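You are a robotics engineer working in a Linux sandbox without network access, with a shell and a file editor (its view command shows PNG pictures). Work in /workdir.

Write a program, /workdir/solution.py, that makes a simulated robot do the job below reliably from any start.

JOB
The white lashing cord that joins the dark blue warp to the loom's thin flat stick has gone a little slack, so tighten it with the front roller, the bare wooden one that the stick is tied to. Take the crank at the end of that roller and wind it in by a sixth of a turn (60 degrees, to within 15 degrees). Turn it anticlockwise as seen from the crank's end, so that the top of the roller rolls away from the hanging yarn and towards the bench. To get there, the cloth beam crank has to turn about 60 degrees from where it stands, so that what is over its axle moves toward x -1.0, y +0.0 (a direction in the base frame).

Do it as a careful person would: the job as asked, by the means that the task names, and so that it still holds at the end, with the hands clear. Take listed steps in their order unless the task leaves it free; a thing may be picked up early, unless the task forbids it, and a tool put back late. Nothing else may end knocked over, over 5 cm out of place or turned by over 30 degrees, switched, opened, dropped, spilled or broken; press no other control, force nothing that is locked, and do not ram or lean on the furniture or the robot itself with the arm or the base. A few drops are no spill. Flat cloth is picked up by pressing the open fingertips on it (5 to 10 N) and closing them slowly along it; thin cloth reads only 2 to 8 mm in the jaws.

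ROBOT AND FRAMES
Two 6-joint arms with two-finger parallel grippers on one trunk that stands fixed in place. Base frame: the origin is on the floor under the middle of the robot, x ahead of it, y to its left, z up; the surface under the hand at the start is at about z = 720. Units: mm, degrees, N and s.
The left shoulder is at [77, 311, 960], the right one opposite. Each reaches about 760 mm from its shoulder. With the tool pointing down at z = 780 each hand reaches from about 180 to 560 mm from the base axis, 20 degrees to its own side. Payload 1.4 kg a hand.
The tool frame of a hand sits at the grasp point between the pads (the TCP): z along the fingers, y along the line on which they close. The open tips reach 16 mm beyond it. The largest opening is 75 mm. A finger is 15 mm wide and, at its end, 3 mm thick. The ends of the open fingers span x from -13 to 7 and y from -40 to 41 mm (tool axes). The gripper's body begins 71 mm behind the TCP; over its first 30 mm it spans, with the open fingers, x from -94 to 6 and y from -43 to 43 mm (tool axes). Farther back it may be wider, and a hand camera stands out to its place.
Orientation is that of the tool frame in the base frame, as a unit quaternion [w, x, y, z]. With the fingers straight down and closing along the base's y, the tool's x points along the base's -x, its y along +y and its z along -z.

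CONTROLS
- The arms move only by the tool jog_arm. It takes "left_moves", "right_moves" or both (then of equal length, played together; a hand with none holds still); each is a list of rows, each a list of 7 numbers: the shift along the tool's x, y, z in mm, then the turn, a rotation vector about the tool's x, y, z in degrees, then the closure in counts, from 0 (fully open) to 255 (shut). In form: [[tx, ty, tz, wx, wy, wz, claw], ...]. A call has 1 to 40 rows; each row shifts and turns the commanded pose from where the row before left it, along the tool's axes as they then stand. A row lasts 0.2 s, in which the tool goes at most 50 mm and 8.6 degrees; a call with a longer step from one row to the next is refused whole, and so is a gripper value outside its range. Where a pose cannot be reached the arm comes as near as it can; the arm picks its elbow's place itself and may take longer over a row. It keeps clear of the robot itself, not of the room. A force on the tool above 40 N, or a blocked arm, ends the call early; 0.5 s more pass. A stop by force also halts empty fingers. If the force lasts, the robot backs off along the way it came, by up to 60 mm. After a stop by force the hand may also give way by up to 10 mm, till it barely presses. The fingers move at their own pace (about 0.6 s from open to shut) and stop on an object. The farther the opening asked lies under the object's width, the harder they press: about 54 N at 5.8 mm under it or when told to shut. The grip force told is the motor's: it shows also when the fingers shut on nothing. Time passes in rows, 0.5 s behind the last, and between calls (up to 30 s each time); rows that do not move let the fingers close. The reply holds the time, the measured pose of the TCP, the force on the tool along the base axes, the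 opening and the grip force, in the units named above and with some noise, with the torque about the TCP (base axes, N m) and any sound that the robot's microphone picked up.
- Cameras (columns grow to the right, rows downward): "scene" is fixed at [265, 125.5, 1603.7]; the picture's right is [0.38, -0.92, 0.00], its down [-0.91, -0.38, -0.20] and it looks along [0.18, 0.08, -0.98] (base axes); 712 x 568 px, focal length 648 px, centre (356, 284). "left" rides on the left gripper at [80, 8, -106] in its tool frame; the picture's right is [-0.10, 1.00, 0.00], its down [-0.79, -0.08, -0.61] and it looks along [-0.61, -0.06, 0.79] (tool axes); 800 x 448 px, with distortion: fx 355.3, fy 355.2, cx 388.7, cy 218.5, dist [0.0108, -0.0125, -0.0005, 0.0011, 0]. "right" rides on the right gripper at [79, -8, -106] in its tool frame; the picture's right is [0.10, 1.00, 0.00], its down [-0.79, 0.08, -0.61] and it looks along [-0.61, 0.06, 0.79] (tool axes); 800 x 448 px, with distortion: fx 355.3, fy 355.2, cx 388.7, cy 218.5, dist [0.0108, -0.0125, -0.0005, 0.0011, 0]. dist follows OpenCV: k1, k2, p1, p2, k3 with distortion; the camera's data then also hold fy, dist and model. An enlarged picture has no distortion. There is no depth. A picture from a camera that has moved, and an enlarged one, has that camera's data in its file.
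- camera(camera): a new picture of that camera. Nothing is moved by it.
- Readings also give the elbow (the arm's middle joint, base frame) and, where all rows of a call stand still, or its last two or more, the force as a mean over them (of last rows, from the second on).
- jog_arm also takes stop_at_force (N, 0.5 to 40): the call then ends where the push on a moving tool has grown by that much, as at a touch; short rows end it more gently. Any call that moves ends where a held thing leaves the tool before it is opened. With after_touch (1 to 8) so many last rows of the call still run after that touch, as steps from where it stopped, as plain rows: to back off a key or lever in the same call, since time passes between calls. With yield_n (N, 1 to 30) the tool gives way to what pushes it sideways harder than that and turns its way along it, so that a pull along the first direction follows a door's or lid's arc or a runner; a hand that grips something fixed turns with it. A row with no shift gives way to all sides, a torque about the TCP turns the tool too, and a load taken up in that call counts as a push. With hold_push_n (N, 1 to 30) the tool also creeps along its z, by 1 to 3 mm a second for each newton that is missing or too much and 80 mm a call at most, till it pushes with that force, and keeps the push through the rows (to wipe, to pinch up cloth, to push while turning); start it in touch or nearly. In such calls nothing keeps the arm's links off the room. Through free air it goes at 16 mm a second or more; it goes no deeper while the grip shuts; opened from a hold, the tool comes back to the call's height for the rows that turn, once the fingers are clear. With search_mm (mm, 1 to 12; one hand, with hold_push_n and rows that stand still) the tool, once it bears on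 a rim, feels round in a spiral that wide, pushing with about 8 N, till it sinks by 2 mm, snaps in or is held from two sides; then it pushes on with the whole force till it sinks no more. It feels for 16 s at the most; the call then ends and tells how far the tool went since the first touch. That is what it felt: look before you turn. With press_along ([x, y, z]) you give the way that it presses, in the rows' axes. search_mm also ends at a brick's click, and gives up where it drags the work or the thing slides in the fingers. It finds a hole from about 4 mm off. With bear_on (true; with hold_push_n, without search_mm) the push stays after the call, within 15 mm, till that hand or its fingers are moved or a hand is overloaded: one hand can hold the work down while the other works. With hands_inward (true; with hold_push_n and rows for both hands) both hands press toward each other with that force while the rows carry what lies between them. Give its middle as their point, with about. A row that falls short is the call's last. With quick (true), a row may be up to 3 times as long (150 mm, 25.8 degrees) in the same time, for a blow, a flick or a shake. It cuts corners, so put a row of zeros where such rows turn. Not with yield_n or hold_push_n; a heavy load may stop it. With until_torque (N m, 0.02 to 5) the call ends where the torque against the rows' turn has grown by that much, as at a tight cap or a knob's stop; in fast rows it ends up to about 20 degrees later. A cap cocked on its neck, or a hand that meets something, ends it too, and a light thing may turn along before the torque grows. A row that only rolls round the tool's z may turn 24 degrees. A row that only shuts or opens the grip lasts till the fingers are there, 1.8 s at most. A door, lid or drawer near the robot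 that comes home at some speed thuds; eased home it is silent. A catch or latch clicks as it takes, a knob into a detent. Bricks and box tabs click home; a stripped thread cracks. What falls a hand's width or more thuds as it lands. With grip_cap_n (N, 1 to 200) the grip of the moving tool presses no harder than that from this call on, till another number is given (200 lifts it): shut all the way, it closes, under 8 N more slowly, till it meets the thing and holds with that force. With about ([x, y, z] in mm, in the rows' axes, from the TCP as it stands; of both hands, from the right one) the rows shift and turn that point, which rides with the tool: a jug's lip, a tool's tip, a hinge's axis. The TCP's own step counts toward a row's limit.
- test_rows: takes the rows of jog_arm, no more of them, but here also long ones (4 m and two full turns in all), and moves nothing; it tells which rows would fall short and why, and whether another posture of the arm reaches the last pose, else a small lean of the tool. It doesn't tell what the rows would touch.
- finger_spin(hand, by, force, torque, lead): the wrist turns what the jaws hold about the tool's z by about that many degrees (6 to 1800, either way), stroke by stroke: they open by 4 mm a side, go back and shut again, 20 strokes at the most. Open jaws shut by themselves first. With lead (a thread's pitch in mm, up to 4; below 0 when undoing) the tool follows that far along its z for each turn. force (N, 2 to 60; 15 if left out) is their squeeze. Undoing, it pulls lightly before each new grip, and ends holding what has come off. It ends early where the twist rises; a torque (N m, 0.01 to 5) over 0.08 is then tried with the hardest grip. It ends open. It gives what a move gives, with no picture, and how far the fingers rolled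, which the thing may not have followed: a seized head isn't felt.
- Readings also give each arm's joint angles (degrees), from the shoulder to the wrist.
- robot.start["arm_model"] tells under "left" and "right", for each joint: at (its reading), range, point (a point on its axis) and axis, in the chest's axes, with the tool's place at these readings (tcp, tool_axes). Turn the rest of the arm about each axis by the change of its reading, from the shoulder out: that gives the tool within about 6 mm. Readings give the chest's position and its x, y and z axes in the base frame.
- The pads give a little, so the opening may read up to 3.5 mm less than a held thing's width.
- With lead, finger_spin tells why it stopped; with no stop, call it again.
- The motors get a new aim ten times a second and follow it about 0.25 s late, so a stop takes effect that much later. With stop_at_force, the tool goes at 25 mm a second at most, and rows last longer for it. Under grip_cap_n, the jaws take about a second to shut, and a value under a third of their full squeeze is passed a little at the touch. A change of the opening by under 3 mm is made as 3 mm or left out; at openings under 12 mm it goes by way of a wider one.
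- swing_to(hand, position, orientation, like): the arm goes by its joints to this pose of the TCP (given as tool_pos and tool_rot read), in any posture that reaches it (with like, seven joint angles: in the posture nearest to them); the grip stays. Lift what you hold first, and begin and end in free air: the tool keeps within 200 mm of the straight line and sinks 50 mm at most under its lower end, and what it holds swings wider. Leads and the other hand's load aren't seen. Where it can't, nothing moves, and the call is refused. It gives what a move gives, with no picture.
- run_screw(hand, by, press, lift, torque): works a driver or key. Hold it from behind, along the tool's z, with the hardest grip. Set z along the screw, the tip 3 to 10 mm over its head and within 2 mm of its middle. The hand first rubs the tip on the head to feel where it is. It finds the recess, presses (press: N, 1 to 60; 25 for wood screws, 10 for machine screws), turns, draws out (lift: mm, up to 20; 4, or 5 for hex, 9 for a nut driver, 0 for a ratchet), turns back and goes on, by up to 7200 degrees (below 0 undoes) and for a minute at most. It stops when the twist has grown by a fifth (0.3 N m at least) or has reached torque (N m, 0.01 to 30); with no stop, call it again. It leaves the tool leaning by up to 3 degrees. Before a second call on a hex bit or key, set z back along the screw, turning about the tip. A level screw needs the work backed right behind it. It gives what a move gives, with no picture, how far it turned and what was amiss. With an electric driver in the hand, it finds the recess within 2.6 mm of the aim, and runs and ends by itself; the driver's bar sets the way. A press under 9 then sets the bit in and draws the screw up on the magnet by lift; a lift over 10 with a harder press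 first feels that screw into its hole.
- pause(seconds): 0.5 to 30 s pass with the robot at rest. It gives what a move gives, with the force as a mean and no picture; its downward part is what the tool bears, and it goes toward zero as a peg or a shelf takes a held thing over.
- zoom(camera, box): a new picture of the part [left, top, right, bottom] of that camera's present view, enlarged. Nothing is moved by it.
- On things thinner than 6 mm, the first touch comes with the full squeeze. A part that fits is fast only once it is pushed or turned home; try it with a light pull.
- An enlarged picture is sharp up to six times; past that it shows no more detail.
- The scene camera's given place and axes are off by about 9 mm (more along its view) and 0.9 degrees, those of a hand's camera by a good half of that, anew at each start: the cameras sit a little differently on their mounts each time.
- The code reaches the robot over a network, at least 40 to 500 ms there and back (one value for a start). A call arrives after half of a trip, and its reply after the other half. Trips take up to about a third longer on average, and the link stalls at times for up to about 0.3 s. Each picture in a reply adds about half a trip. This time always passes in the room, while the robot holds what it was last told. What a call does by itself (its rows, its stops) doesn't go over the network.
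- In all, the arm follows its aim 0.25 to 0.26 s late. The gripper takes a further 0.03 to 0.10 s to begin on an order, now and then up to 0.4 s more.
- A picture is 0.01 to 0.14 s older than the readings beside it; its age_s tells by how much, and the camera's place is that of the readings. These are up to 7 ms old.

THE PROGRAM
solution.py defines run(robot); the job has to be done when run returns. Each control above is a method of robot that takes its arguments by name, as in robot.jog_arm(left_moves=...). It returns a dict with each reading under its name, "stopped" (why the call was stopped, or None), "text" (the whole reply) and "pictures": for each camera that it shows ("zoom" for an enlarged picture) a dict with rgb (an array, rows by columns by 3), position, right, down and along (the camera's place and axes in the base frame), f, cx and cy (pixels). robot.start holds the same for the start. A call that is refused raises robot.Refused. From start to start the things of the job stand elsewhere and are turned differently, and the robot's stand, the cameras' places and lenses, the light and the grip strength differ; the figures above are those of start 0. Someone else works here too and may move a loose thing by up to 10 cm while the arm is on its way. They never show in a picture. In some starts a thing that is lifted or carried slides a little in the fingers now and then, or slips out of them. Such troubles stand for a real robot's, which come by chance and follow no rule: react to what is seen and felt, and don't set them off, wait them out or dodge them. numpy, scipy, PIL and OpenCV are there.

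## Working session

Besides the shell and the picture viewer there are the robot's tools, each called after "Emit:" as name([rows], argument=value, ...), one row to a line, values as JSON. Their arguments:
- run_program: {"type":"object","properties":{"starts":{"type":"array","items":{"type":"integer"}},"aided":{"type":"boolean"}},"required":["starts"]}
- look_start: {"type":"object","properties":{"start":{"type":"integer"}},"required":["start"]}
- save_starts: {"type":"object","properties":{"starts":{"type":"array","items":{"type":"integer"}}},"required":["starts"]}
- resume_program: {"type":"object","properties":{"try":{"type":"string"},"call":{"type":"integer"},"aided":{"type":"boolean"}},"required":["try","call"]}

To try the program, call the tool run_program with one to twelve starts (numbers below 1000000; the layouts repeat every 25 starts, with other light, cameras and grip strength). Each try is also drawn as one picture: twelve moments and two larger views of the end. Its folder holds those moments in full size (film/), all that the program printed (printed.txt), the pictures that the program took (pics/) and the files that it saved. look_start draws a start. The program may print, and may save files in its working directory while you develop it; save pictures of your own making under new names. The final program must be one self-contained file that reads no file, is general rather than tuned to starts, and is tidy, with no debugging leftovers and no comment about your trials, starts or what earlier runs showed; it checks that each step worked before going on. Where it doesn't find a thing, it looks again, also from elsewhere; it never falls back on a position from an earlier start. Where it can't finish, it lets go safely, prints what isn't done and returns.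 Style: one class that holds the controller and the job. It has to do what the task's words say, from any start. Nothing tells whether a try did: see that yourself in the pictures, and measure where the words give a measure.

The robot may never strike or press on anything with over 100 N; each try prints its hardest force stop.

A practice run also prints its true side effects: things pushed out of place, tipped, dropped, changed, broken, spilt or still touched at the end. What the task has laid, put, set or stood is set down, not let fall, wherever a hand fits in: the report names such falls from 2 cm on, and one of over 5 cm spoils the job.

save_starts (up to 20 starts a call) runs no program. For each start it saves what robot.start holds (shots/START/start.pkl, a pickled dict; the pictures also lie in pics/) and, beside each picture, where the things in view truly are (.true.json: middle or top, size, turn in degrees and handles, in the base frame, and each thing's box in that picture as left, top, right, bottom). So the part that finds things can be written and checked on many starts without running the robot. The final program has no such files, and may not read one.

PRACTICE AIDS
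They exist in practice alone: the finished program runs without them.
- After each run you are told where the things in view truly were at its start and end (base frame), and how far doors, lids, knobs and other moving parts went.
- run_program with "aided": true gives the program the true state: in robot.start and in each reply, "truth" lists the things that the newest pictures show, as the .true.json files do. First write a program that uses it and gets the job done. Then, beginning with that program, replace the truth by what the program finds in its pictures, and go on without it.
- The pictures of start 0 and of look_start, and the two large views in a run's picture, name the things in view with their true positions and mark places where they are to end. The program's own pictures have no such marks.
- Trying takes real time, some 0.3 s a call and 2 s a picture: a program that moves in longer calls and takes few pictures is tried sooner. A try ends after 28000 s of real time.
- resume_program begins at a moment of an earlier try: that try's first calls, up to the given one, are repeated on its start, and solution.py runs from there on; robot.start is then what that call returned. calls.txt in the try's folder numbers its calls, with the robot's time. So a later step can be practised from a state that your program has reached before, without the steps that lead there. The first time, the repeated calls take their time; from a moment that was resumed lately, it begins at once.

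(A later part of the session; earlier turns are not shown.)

View /workdir/runs/018_start112/film.png

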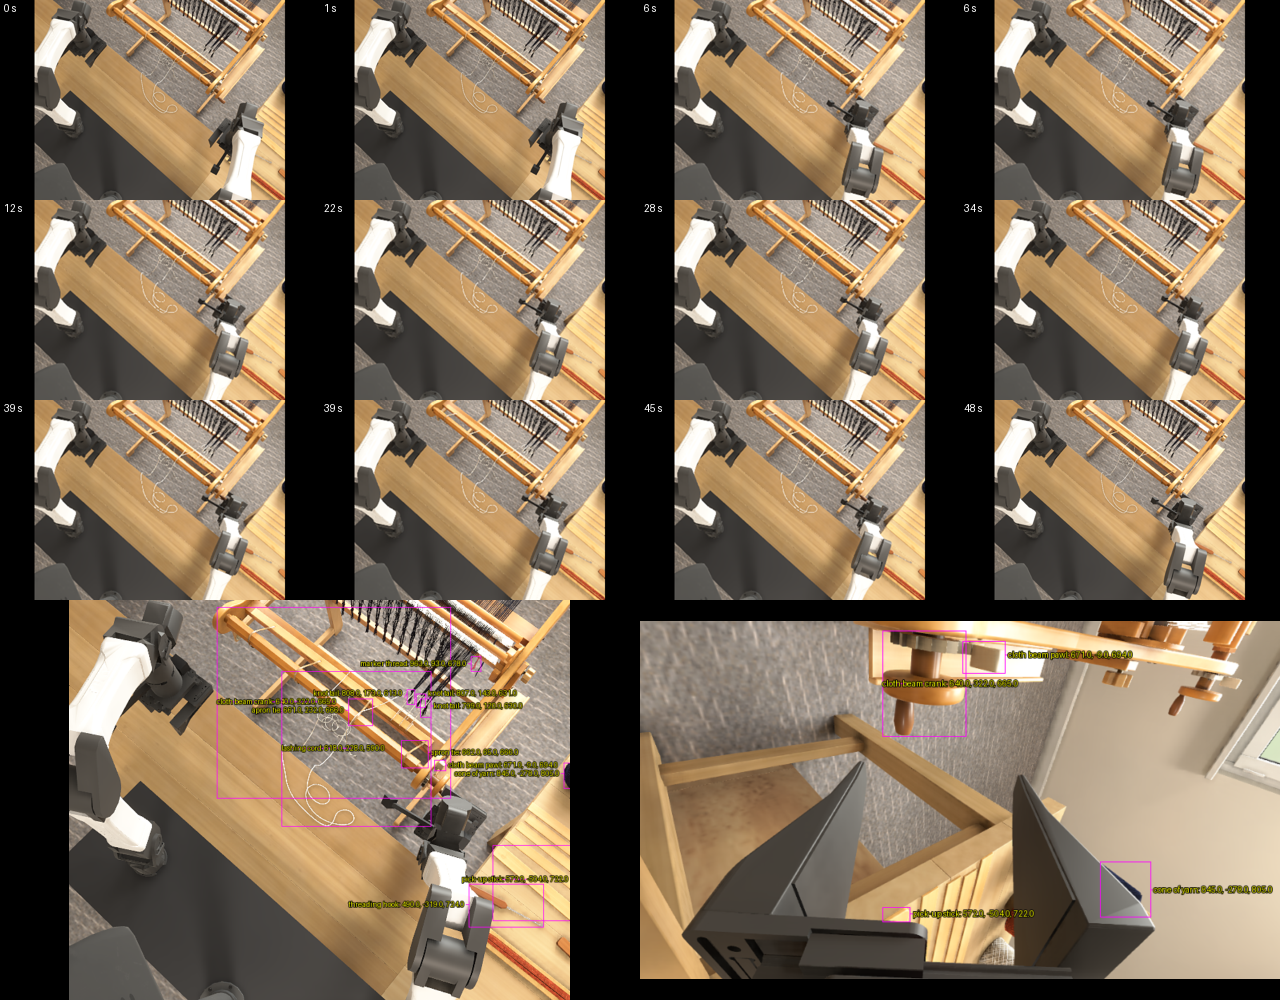

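Emit:
run_program(starts=[124,7331,20414,58216,91136,133708,250047,377752,412369,605180,748895,999923])

```text
start 124: the program ran to its end; ended at 49 s after 52 calls; force stops 0; side effects: none; picture: runs/019_start124/film.png
truly, at the start (base frame, mm): cloth beam crank middle [640.0, 372.0, 665.0], turned to -60.0 degrees (shut 0.0, open 360.0); threading hook middle [490.0, -266.0, 724.0], turned -78.0 degrees; long wound shuttle middle [415.0, -465.0, 727.0], turned -89.0 degrees
truly, at the end (base frame, mm): cloth beam crank middle [640.0, 372.0, 665.0], turned to -4.7 degrees (shut 0.0, open 360.0); cloth beam pawl middle [671.0, 41.0, 694.0], turned to 6.1 degrees (shut 0.0, open 100.0); apron tie middle [662.0, 115.0, 666.0]; threading hook middle [490.0, -266.0, 724.0], turned -78.0 degrees; apron tie middle [661.0, 283.0, 666.0]; knot tail middle [800.0, 171.0, 628.0]; lashing cord middle [619.0, 278.0, 589.0]; knot tail middle [808.0, 194.0, 629.0]; cone of yarn middle [845.0, -225.0, 805.0], turned 70.0 degrees; knot tail middle [808.0, 223.0, 612.0]; pick-up stick middle [572.0, -451.0, 722.0], turned -92.0 degrees; marker thread middle [963.0, 143.0, 678.0]
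truly, parts that move: cloth beam crank turns from 0 (shut) to 360 (open) degrees: -60 at the start, -60.1 to -4.7 on the way, -4.7 at the end; cloth beam pawl turns from 0 (shut) to 100 (open) degrees: 1.7 at the start, -0 to 6.1 on the way, 6.1 at the end
The front roller is wound in by 55 degrees.

start 7331: the program ran to its end; ended at 45 s after 58 calls; force stops 0; side effects: none; picture: runs/019_start7331/film.png
truly, at the start (base frame, mm): cloth beam crank middle [690.0, 372.0, 665.0], turned to -60.0 degrees (shut 0.0, open 360.0); threading hook middle [540.0, -272.0, 724.0], turned -78.0 degrees; long wound shuttle middle [465.0, -471.0, 727.0], turned -89.0 degrees; weaving comb middle [546.0, -498.0, 725.0], turned -97.0 degrees; pick-up stick middle [622.0, -457.0, 722.0], turned -92.0 degrees
truly, at the end (base frame, mm): cloth beam crank middle [690.0, 372.0, 665.0], turned to -7.4 degrees (shut 0.0, open 360.0); cloth beam pawl middle [721.0, 41.0, 693.0], turned to 5.3 degrees (shut 0.0, open 100.0); apron tie middle [712.0, 115.0, 666.0]; threading hook middle [540.0, -272.0, 724.0], turned -78.0 degrees; apron tie middle [711.0, 282.0, 666.0]; knot tail middle [851.0, 171.0, 626.0]; knot tail middle [859.0, 192.0, 628.0]; cone of yarn middle [895.0, -231.0, 805.0], turned 70.0 degrees; lashing cord middle [669.0, 278.0, 589.0]; knot tail middle [859.0, 223.0, 611.0]; pick-up stick middle [622.0, -457.0, 722.0], turned -92.0 degrees
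truly, parts that move: cloth beam crank turns from 0 (shut) to 360 (open) degrees: -60 at the start, -60 to -7.4 on the way, -7.4 at the end; cloth beam pawl turns from 0 (shut) to 100 (open) degrees: 1.7 at the start, 0.3 to 6.2 on the way, 5.3 at the end
The front roller is wound in by 52 degrees.

start 20414: the program ran to its end; ended at 47 s after 46 calls; force stops 0; side effects: none; picture: runs/019_start20414/film.png
truly, at the start (base frame, mm): cloth beam crank middle [690.0, 372.0, 665.0], turned to -60.0 degrees (shut 0.0, open 360.0); threading hook middle [540.0, -268.0, 724.0], turned -78.0 degrees; long wound shuttle middle [465.0, -467.0, 727.0], turned -89.0 degrees
truly, at the end (base frame, mm): cloth beam crank middle [690.0, 372.0, 665.0], turned to -6.4 degrees (shut 0.0, open 360.0); cloth beam pawl middle [721.0, 41.0, 693.0], turned to 5.6 degrees (shut 0.0, open 100.0); apron tie middle [712.0, 115.0, 666.0]; threading hook middle [540.0, -268.0, 724.0], turned -78.0 degrees; apron tie middle [711.0, 283.0, 666.0]; knot tail middle [851.0, 171.0, 626.0]; lashing cord middle [669.0, 278.0, 589.0]; knot tail middle [859.0, 192.0, 628.0]; cone of yarn middle [895.0, -227.0, 805.0], turned 70.0 degrees; knot tail middle [859.0, 223.0, 611.0]; pick-up stick middle [622.0, -453.0, 722.0], turned -92.0 degrees
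truly, parts that move: cloth beam crank turns from 0 (shut) to 360 (open) degrees: -60 at the start, -60 to -6.4 on the way, -6.4 at the end; cloth beam pawl turns from 0 (shut) to 100 (open) degrees: 1.7 at the start, -0 to 6.8 on the way, 5.6 at the end
The front roller is wound in by 53 degrees.

start 58216: the program ran to its end; ended at 39 s after 48 calls; force stops 0; side effects: none; picture: runs/019_start58216/film.png
truly, at the start (base frame, mm): cloth beam crank middle [690.0, 372.0, 665.0], turned to -60.0 degrees (shut 0.0, open 360.0); threading hook middle [540.0, -296.0, 724.0], turned -78.0 degrees; long wound shuttle middle [465.0, -495.0, 727.0], turned -89.0 degrees; weaving comb middle [546.0, -522.0, 725.0], turned -97.0 degrees; pick-up stick middle [622.0, -481.0, 722.0], turned -92.0 degrees; warp stick middle [678.0, -485.0, 721.0], turned -90.0 degrees
truly, at the end (base frame, mm): cloth beam crank middle [690.0, 372.0, 665.0], turned to -6.4 degrees (shut 0.0, open 360.0); cloth beam pawl middle [721.0, 41.0, 693.0], turned to 5.6 degrees (shut 0.0, open 100.0); apron tie middle [712.0, 115.0, 666.0]; threading hook middle [540.0, -296.0, 724.0], turned -78.0 degrees; apron tie middle [711.0, 283.0, 666.0]; knot tail middle [851.0, 171.0, 626.0]; lashing cord middle [669.0, 278.0, 589.0]; knot tail middle [859.0, 192.0, 628.0]; cone of yarn middle [895.0, -255.0, 805.0], turned 70.0 degrees; knot tail middle [859.0, 223.0, 611.0]; marker thread middle [1013.0, 143.0, 678.0]
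truly, parts that move: cloth beam crank turns from 0 (shut) to 360 (open) degrees: -60 at the start, -60 to -6.4 on the way, -6.4 at the end; cloth beam pawl turns from 0 (shut) to 100 (open) degrees: 1.7 at the start, -0 to 6.3 on the way, 5.6 at the end
The front roller is wound in by 54 degrees.

start 91136: the program ran to its end; ended at 42 s after 48 calls; force stops 0; side effects: none; picture: runs/019_start91136/film.png
truly, at the start (base frame, mm): cloth beam crank middle [690.0, 322.0, 665.0], turned to -60.0 degrees (shut 0.0, open 360.0); threading hook middle [540.0, -323.0, 724.0], turned -78.0 degrees; long wound shuttle middle [465.0, -522.0, 727.0], turned -89.0 degrees
truly, at the end (base frame, mm): cloth beam crank middle [690.0, 322.0, 665.0], turned to -4.7 degrees (shut 0.0, open 360.0); cloth beam pawl middle [721.0, -9.0, 694.0], turned to 6.1 degrees (shut 0.0, open 100.0); apron tie middle [712.0, 65.0, 666.0]; threading hook middle [540.0, -323.0, 724.0], turned -78.0 degrees; apron tie middle [711.0, 233.0, 666.0]; knot tail middle [850.0, 121.0, 628.0]; lashing cord middle [669.0, 228.0, 589.0]; knot tail middle [858.0, 143.0, 629.0]; cone of yarn middle [895.0, -282.0, 805.0], turned 70.0 degrees; knot tail middle [858.0, 174.0, 612.0]; pick-up stick middle [622.0, -508.0, 722.0], turned -92.0 degrees
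truly, parts that move: cloth beam crank turns from 0 (shut) to 360 (open) degrees: -60 at the start, -60 to -4.7 on the way, -4.7 at the end; cloth beam pawl turns from 0 (shut) to 100 (open) degrees: 1.7 at the start, 0.2 to 6.1 on the way, 6.1 at the end
The front roller is wound in by 55 degrees.

start 133708: the program ran to its end; ended at 45 s after 47 calls; force stops 0; side effects: none; picture: runs/019_start133708/film.png
truly, at the start (base frame, mm): cloth beam crank middle [640.0, 372.0, 665.0], turned to -60.0 degrees (shut 0.0, open 360.0); threading hook middle [490.0, -357.0, 724.0], turned -78.0 degrees; long wound shuttle middle [415.0, -556.0, 727.0], turned -89.0 degrees; apron tie middle [660.0, 477.0, 669.0]; pick-up stick middle [572.0, -542.0, 722.0], turned -92.0 degrees; apron tie middle [659.0, 640.0, 669.0]; cloth beam pawl middle [669.0, 41.0, 692.0], turned to 1.7 degrees (shut 0.0, open 100.0); weaving comb middle [496.0, -583.0, 725.0], turned -97.0 degrees; warp stick middle [628.0, -546.0, 721.0], turned -90.0 degrees
truly, at the end (base frame, mm): cloth beam crank middle [640.0, 372.0, 665.0], turned to -6.4 degrees (shut 0.0, open 360.0); cloth beam pawl middle [671.0, 41.0, 693.0], turned to 5.6 degrees (shut 0.0, open 100.0); apron tie middle [662.0, 115.0, 666.0]; threading hook middle [490.0, -357.0, 724.0], turned -78.0 degrees; apron tie middle [661.0, 283.0, 666.0]; knot tail middle [801.0, 171.0, 626.0]; lashing cord middle [619.0, 278.0, 589.0]; knot tail middle [809.0, 192.0, 628.0]; knot tail middle [809.0, 223.0, 611.0]; apron tie middle [660.0, 470.0, 666.0]; apron tie middle [659.0, 632.0, 666.0]; cone of yarn middle [845.0, -316.0, 805.0], turned 70.0 degrees; marker thread middle [963.0, 143.0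, 678.0]
truly, parts that move: cloth beam crank turns from 0 (shut) to 360 (open) degrees: -60 at the start, -60 to -6.4 on the way, -6.4 at the end; cloth beam pawl turns from 0 (shut) to 100 (open) degrees: 1.7 at the start, -0 to 6 on the way, 5.6 at the end
The front roller is wound in by 53 degrees.

start 250047: the program ran to its end; ended at 44 s after 60 calls; force stops 0; side effects: none; picture: runs/019_start250047/film.png
truly, at the start (base frame, mm): cloth beam crank middle [640.0, 372.0, 665.0], turned to -60.0 degrees (shut 0.0, open 360.0); threading hook middle [490.0, -261.0, 724.0], turned -78.0 degrees; long wound shuttle middle [415.0, -460.0, 727.0], turned -89.0 degrees; apron tie middle [660.0, 477.0, 669.0]; pick-up stick middle [572.0, -446.0, 722.0], turned -92.0 degrees; apron tie middle [659.0, 640.0, 669.0]; cloth beam pawl middle [669.0, 41.0, 692.0], turned to 1.7 degrees (shut 0.0, open 100.0); weaving comb middle [496.0, -487.0, 725.0], turned -97.0 degrees; warp stick middle [628.0, -450.0, 721.0], turned -90.0 degrees
truly, at the end (base frame, mm): cloth beam crank middle [640.0, 372.0, 665.0], turned to -1.6 degrees (shut 0.0, open 360.0); cloth beam pawl middle [671.0, 41.0, 694.0], turned to 6.9 degrees (shut 0.0, open 100.0); apron tie middle [662.0, 115.0, 666.0]; threading hook middle [490.0, -261.0, 724.0], turned -78.0 degrees; apron tie middle [660.0, 282.0, 666.0]; knot tail middle [799.0, 170.0, 630.0]; lashing cord middle [618.0, 278.0, 590.0]; knot tail middle [807.0, 192.0, 631.0]; cone of yarn middle [845.0, -220.0, 805.0], turned 70.0 degrees; knot tail middle [807.0, 224.0, 614.0]; apron tie middle [659.0, 470.0, 666.0]; apron tie middle [658.0, 632.0, 666.0]; pick-up stick middle [572.0,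 -446.0, 722.0], turned -92.0 degrees; marker thread middle [963.0, 143.0, 678.0]
truly, parts that move: cloth beam crank turns from 0 (shut) to 360 (open) degrees: -60 at the start, -60 to -1.6 on the way, -1.6 at the end; cloth beam pawl turns from 0 (shut) to 100 (open) degrees: 1.7 at the start, 0.6 to 6.9 on the way, 6.9 at the end
The front roller is wound in by 58 degrees.

start 377752: the program ran to its end; ended at 59 s after 52 calls; force stops 0; side effects: none; picture: runs/019_start377752/film.png
truly, at the start (base frame, mm): cloth beam crank middle [640.0, 372.0, 665.0], turned to -60.0 degrees (shut 0.0, open 360.0); threading hook middle [490.0, -285.0, 724.0], turned -78.0 degrees
truly, at the end (base frame, mm): cloth beam crank middle [640.0, 372.0, 665.0], turned to -4.2 degrees (shut 0.0, open 360.0); cloth beam pawl middle [671.0, 41.0, 694.0], turned to 6.3 degrees (shut 0.0, open 100.0); apron tie middle [662.0, 115.0, 666.0]; threading hook middle [490.0, -285.0, 724.0], turned -78.0 degrees; apron tie middle [661.0, 283.0, 666.0]; knot tail middle [801.0, 171.0, 626.0]; lashing cord middle [619.0, 278.0, 589.0]; knot tail middle [809.0, 193.0, 628.0]; cone of yarn middle [845.0, -244.0, 805.0], turned 70.0 degrees; knot tail middle [809.0, 222.0, 612.0]; marker thread middle [963.0, 143.0, 678.0]
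truly, parts that move: cloth beam crank turns from 0 (shut) to 360 (open) degrees: -60 at the start, -60 to -4.2 on the way, -4.2 at the end; cloth beam pawl turns from 0 (shut) to 100 (open) degrees: 1.7 at the start, -0 to 6.3 on the way, 6.3 at the end
The front roller is wound in by 55 degrees.

start 412369: the program ran to its end; ended at 68 s after 53 calls; force stops 0; side effects: none; picture: runs/019_start412369/film.png
truly, at the start (base frame, mm): cloth beam crank middle [640.0, 372.0, 665.0], turned to -60.0 degrees (shut 0.0, open 360.0); threading hook middle [490.0, -261.0, 724.0], turned -78.0 degrees; apron tie middle [660.0, 477.0, 669.0]; apron tie middle [659.0, 640.0, 669.0]; long wound shuttle middle [415.0, -460.0, 727.0], turned -89.0 degrees
truly, at the end (base frame, mm): cloth beam crank middle [640.0, 372.0, 665.0], turned to -3.3 degrees (shut 0.0, open 360.0); cloth beam pawl middle [671.0, 41.0, 694.0], turned to 6.5 degrees (shut 0.0, open 100.0); apron tie middle [662.0, 115.0, 666.0]; threading hook middle [490.0, -261.0, 724.0], turned -78.0 degrees; apron tie middle [661.0, 283.0, 666.0]; knot tail middle [799.0, 171.0, 629.0]; lashing cord middle [619.0, 279.0, 590.0]; cone of yarn middle [845.0, -220.0, 805.0], turned 70.0 degrees; knot tail middle [808.0, 193.0, 630.0]; knot tail middle [808.0, 226.0, 613.0]; apron tie middle [659.0, 470.0, 666.0]; apron tie middle [658.0, 632.0, 666.0]; pick-up stick middle [572.0, -446.0, 722.0], turned -92.0 degrees; marker thread middle [963.0, 143.0, 678.0]; warp stick middle [628.0, -450.0, 721.0], turned -90.0 degrees
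truly, parts that move: cloth beam crank turns from 0 (shut) to 360 (open) degrees: -60 at the start, -60.1 to -3.3 on the way, -3.3 at the end; cloth beam pawl turns from 0 (shut) to 100 (open) degrees: 1.7 at the start, -0 to 6.5 on the way, 6.5 at the end
The front roller is wound in by 56 degrees.

start 605180: the program ran to its end; ended at 46 s after 57 calls; force stops 0; side effects: none; picture: runs/019_start605180/film.png
truly, at the start (base frame, mm): cloth beam crank middle [640.0, 322.0, 665.0], turned to -60.0 degrees (shut 0.0, open 360.0); threading hook middle [490.0, -411.0, 724.0], turned -78.0 degrees; apron tie middle [660.0, 427.0, 669.0]; apron tie middle [659.0, 590.0, 669.0]; cloth beam pawl middle [669.0, -9.0, 692.0], turned to 1.7 degrees (shut 0.0, open 100.0)
truly, at the end (base frame, mm): cloth beam crank middle [640.0, 322.0, 665.0], turned to -3.6 degrees (shut 0.0, open 360.0); cloth beam pawl middle [671.0, -9.0, 694.0], turned to 6.4 degrees (shut 0.0, open 100.0); apron tie middle [662.0, 65.0, 666.0]; apron tie middle [661.0, 233.0, 666.0]; threading hook middle [490.0, -411.0, 724.0], turned -78.0 degrees; knot tail middle [801.0, 121.0, 626.0]; lashing cord middle [619.0, 228.0, 589.0]; knot tail middle [809.0, 142.0, 628.0]; knot tail middle [808.0, 173.0, 613.0]; apron tie middle [659.0, 420.0, 666.0]; apron tie middle [658.0, 582.0, 666.0]; cone of yarn middle [845.0, -370.0, 805.0], turned 70.0 degrees; marker thread middle [963.0, 93.0, 678.0]
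truly, parts that move: cloth beam crank turns from 0 (shut) to 360 (open) degrees: -60 at the start, -60 to -3.6 on the way, -3.6 at the end; cloth beam pawl turns from 0 (shut) to 100 (open) degrees: 1.7 at the start, 0.6 to 6.9 on the way, 6.4 at the end
The front roller is wound in by 55 degrees.

start 748895: the program ran to its end; ended at 65 s after 51 calls; force stops 0; side effects: none; picture: runs/019_start748895/film.png
truly, at the start (base frame, mm): cloth beam crank middle [640.0, 322.0, 665.0], turned to -60.0 degrees (shut 0.0, open 360.0); threading hook middle [490.0, -406.0, 724.0], turned -78.0 degrees; cloth beam pawl middle [669.0, -9.0, 692.0], turned to 1.7 degrees (shut 0.0, open 100.0); apron tie middle [660.0, 427.0, 669.0]; apron tie middle [659.0, 590.0, 669.0]; apron tie middle [663.0, 72.0, 668.0]
truly, at the end (base frame, mm): cloth beam crank middle [640.0, 322.0, 665.0], turned to -5.8 degrees (shut 0.0, open 360.0); cloth beam pawl middle [671.0, -9.0, 694.0], turned to 5.8 degrees (shut 0.0, open 100.0); apron tie middle [662.0, 65.0, 666.0]; threading hook middle [490.0, -406.0, 724.0], turned -78.0 degrees; apron tie middle [661.0, 233.0, 666.0]; knot tail middle [801.0, 121.0, 626.0]; lashing cord middle [619.0, 228.0, 589.0]; knot tail middle [809.0, 142.0, 628.0]; knot tail middle [809.0, 173.0, 611.0]; apron tie middle [660.0, 420.0, 666.0]; apron tie middle [659.0, 582.0, 666.0]; cone of yarn middle [845.0, -365.0, 805.0], turned 70.0 degrees; marker thread middle [963.0, 93.0, 678.0]
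truly, parts that move: cloth beam crank turns from 0 (shut) to 360 (open) degrees: -60 at the start, -60 to -5.8 on the way, -5.8 at the end; cloth beam pawl turns from 0 (shut) to 100 (open) degrees: 1.7 at the start, -0 to 5.9 on the way, 5.8 at the end
The front roller is wound in by 53 degrees.

start 999923: the program ran to its end; ended at 44 s after 55 calls; force stops 0; side effects: none; picture: runs/019_start999923/film.png
truly, at the start (base frame, mm): cloth beam crank middle [640.0, 322.0, 665.0], turned to -60.0 degrees (shut 0.0, open 360.0); threading hook middle [490.0, -406.0, 724.0], turned -78.0 degrees; apron tie middle [660.0, 427.0, 669.0]; apron tie middle [659.0, 590.0, 669.0]
truly, at the end (base frame, mm): cloth beam crank middle [640.0, 322.0, 665.0], turned to -6.0 degrees (shut 0.0, open 360.0); cloth beam pawl middle [671.0, -9.0, 693.0], turned to 5.7 degrees (shut 0.0, open 100.0); apron tie middle [662.0, 65.0, 666.0]; apron tie middle [661.0, 233.0, 666.0]; knot tail middle [800.0, 121.0, 627.0]; lashing cord middle [619.0, 228.0, 589.0]; knot tail middle [809.0, 142.0, 628.0]; knot tail middle [809.0, 173.0, 611.0]; apron tie middle [660.0, 420.0, 666.0]; cone of yarn middle [845.0, -365.0, 805.0], turned 70.0 degrees; apron tie middle [659.0, 582.0, 666.0]; marker thread middle [963.0, 93.0, 678.0]
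truly, parts that move: cloth beam crank turns from 0 (shut) to 360 (open) degrees: -60 at the start, -60 to -6 on the way, -6 at the end; cloth beam pawl turns from 0 (shut) to 100 (open) degrees: 1.7 at the start, -0 to 5.9 on the way, 5.7 at the end
The front roller is wound in by 53 degrees.
```

```bash
cd /workdir && cmp w/sol.py solution.py && echo "solution.py == clean version"; grep -nE "open\(|truth|pickle|import os|aided" solution.py; ls runs/019_start250047 runs/019_start250047/film; cat runs/019_start250047/calls.txt | cut -c1-110; for d in runs/01[789]_*; do echo -n "$d grips: "; grep -c "255\]\]" $d/calls.txt | tr '\n' ' '; cat $d/printed.txt; done
```

```text
solution.py == clean version
runs/019_start250047:
calls.txt
film
film.png
pics
printed.txt
solution.py

runs/019_start250047/film:
00_0s.png
01_0s.png
02_6s.png
03_6s.png
04_12s.png
05_17s.png
06_22s.png
07_28s.png
08_34s.png
09_34s.png
10_40s.png
11_44s.png
1 0.1 s camera
2 0.2 s camera
3 1.1 s zoom
4 5.7 s jog_arm
5 5.7 s camera
6 5.8 s zoom
7 9.7 s jog_arm
8 9.7 s camera
9 9.8 s zoom
10 10.1 s test_rows
11 11.8 s jog_arm
12 12.8 s jog_arm
13 12.8 s camera
14 12.9 s zoom
15 14.1 s jog_arm
16 15.0 s jog_arm
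17 15.0 s camera
18 15.1 s zoom
19 16.1 s jog_arm
20 16.9 s jog_arm
21 16.9 s camera
22 17.0 s zoom
23 22.2 s jog_arm
24 22.2 s test_rows
25 23.4 s jog_arm
26 23.4 s camera
27 23.5 s zoom
28 23.8 s test_rows
29 25.0 s jog_arm
30 25.0 s camera
31 25.1 s zoom
32 25.4 s test_rows
33 26.5 s jog_arm
34 26.6 s camera
35 26.6 s zoom
36 26.9 s test_rows
37 28.4 s jog_arm
38 28.5 s camera
39 28.6 s zoom
40 28.8 s test_rows
41 29.7 s jog_arm
42 29.7 s camera
43 29.8 s zoom
44 30.1 s test_rows
45 30.8 s jog_arm
46 30.9 s camera
47 30.9 s zoom
48 31.3 s test_rows
49 32.0 s jog_arm
50 32.1 s camera
51 32.2 s zoom
52 34.0 s jog_arm
53 35.6 s jog_arm
54 37.1 s jog_arm
55 38.5 s jog_arm
56 40.0 s jog_arm
57 41.4 s jog_arm
58 43.6 s jog_arm
59 43.6 s camera
60 43.7 s zoom
runs/017_start100 grips: 0 The front roller is wound in by 56 degrees.
runs/017_start101 grips: 0 The front roller is wound in by 53 degrees.
runs/017_start102 grips: 0 The front roller is wound in by 55 degrees.
runs/017_start103 grips: 0 The front roller is wound in by 53 degrees.
runs/017_start104 grips: 0 The front roller is wound in by 53 degrees.
runs/017_start105 grips: 0 The front roller is wound in by 54 degrees.
runs/017_start106 grips: 0 The front roller is wound in by 52 degrees.
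runs/017_start108 grips: 0 The front roller is wound in by 54 degrees.
runs/017_start111 grips: 0 The front roller is wound in by 55 degrees.
runs/017_start114 grips: 0 The front roller is wound in by 54 degrees.
runs/017_start116 grips: 0 The front roller is wound in by 54 degrees.
runs/017_start122 grips: 0 The front roller is wound in by 53 degrees.
runs/018_start107 grips: 0 The front roller is wound in by 54 degrees.
runs/018_start109 grips: 0 The front roller is wound in by 54 degrees.
runs/018_start110 grips: 0 The front roller is wound in by 56 degrees.
runs/018_start112 grips: 0 The front roller is wound in by 57 degrees.
runs/018_start113 grips: 0 The front roller is wound in by 53 degrees.
runs/018_start115 grips: 0 The front roller is wound in by 55 degrees.
runs/018_start117 grips: 0 The front roller is wound in by 54 degrees.
runs/018_start118 grips: 0 The front roller is wound in by 55 degrees.
runs/018_start119 grips: 0 The front roller is wound in by 56 degrees.
runs/018_start120 grips: 0 The front roller is wound in by 53 degrees.
runs/018_start121 grips: 0 The front roller is wound in by 52 degrees.
runs/018_start123 grips: 0 The front roller is wound in by 54 degrees.
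runs/019_start124 grips: 0 The front roller is wound in by 55 degrees.
runs/019_start133708 grips: 0 The front roller is wound in by 53 degrees.
runs/019_start20414 grips: 0 The front roller is wound in by 53 degrees.
runs/019_start250047 grips: 0 The front roller is wound in by 58 degrees.
runs/019_start377752 grips: 0 The front roller is wound in by 55 degrees.
runs/019_start412369 grips: 0 The front roller is wound in by 56 degrees.
runs/019_start58216 grips: 0 The front roller is wound in by 54 degrees.
runs/019_start605180 grips: 0 The front roller is wound in by 55 degrees.
runs/019_start7331 grips: 0 The front roller is wound in by 52 degrees.
runs/019_start748895 grips: 0 The front roller is wound in by 53 degrees.
runs/019_start91136 grips: 0 The front roller is wound in by 55 degrees.
runs/019_start999923 grips: 0 The front roller is wound in by 53 degrees.
```

View /workdir/runs/019_start250047/film.png

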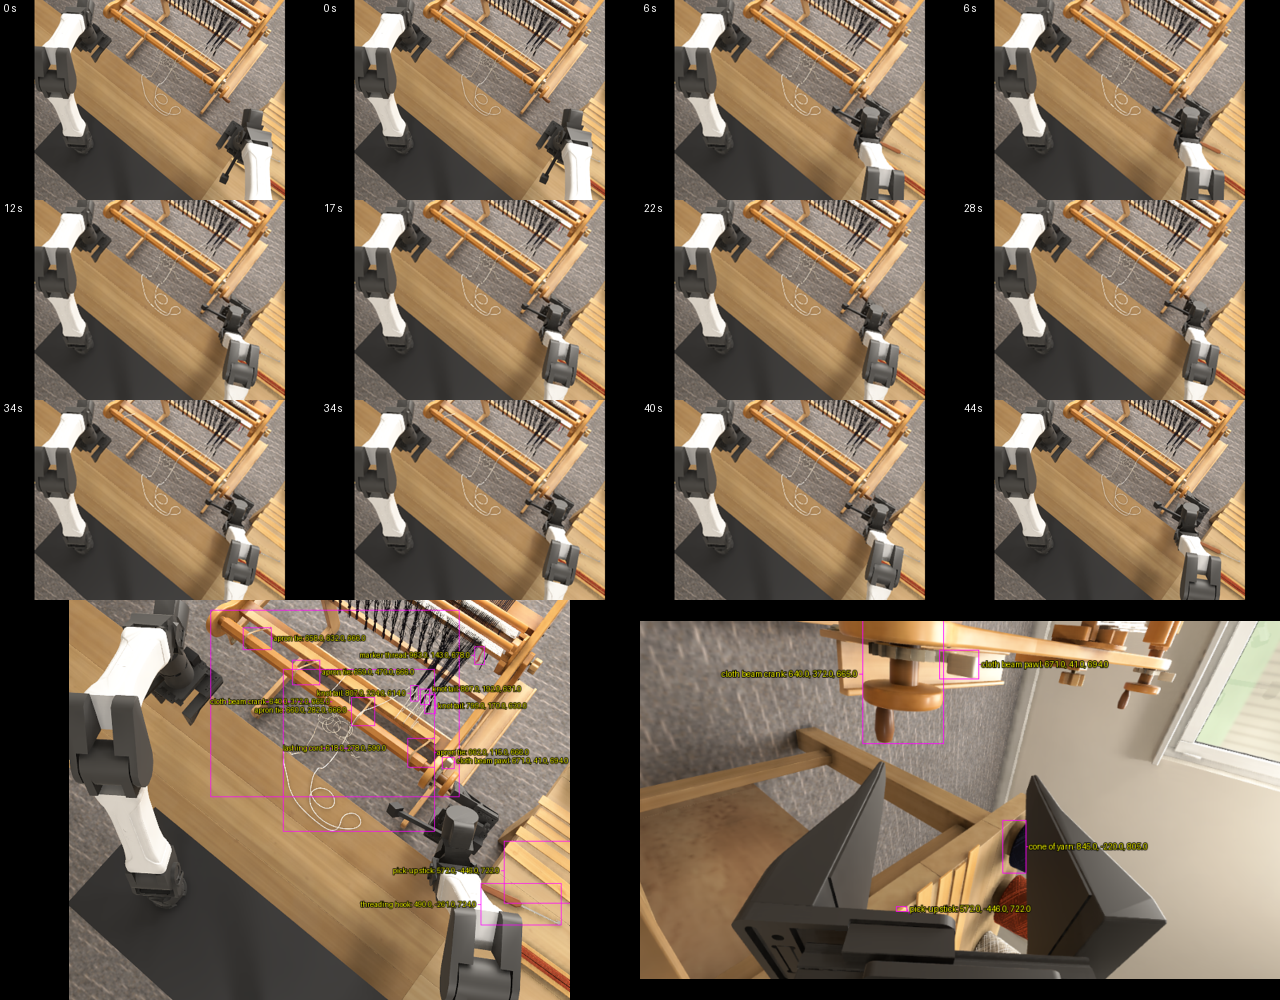

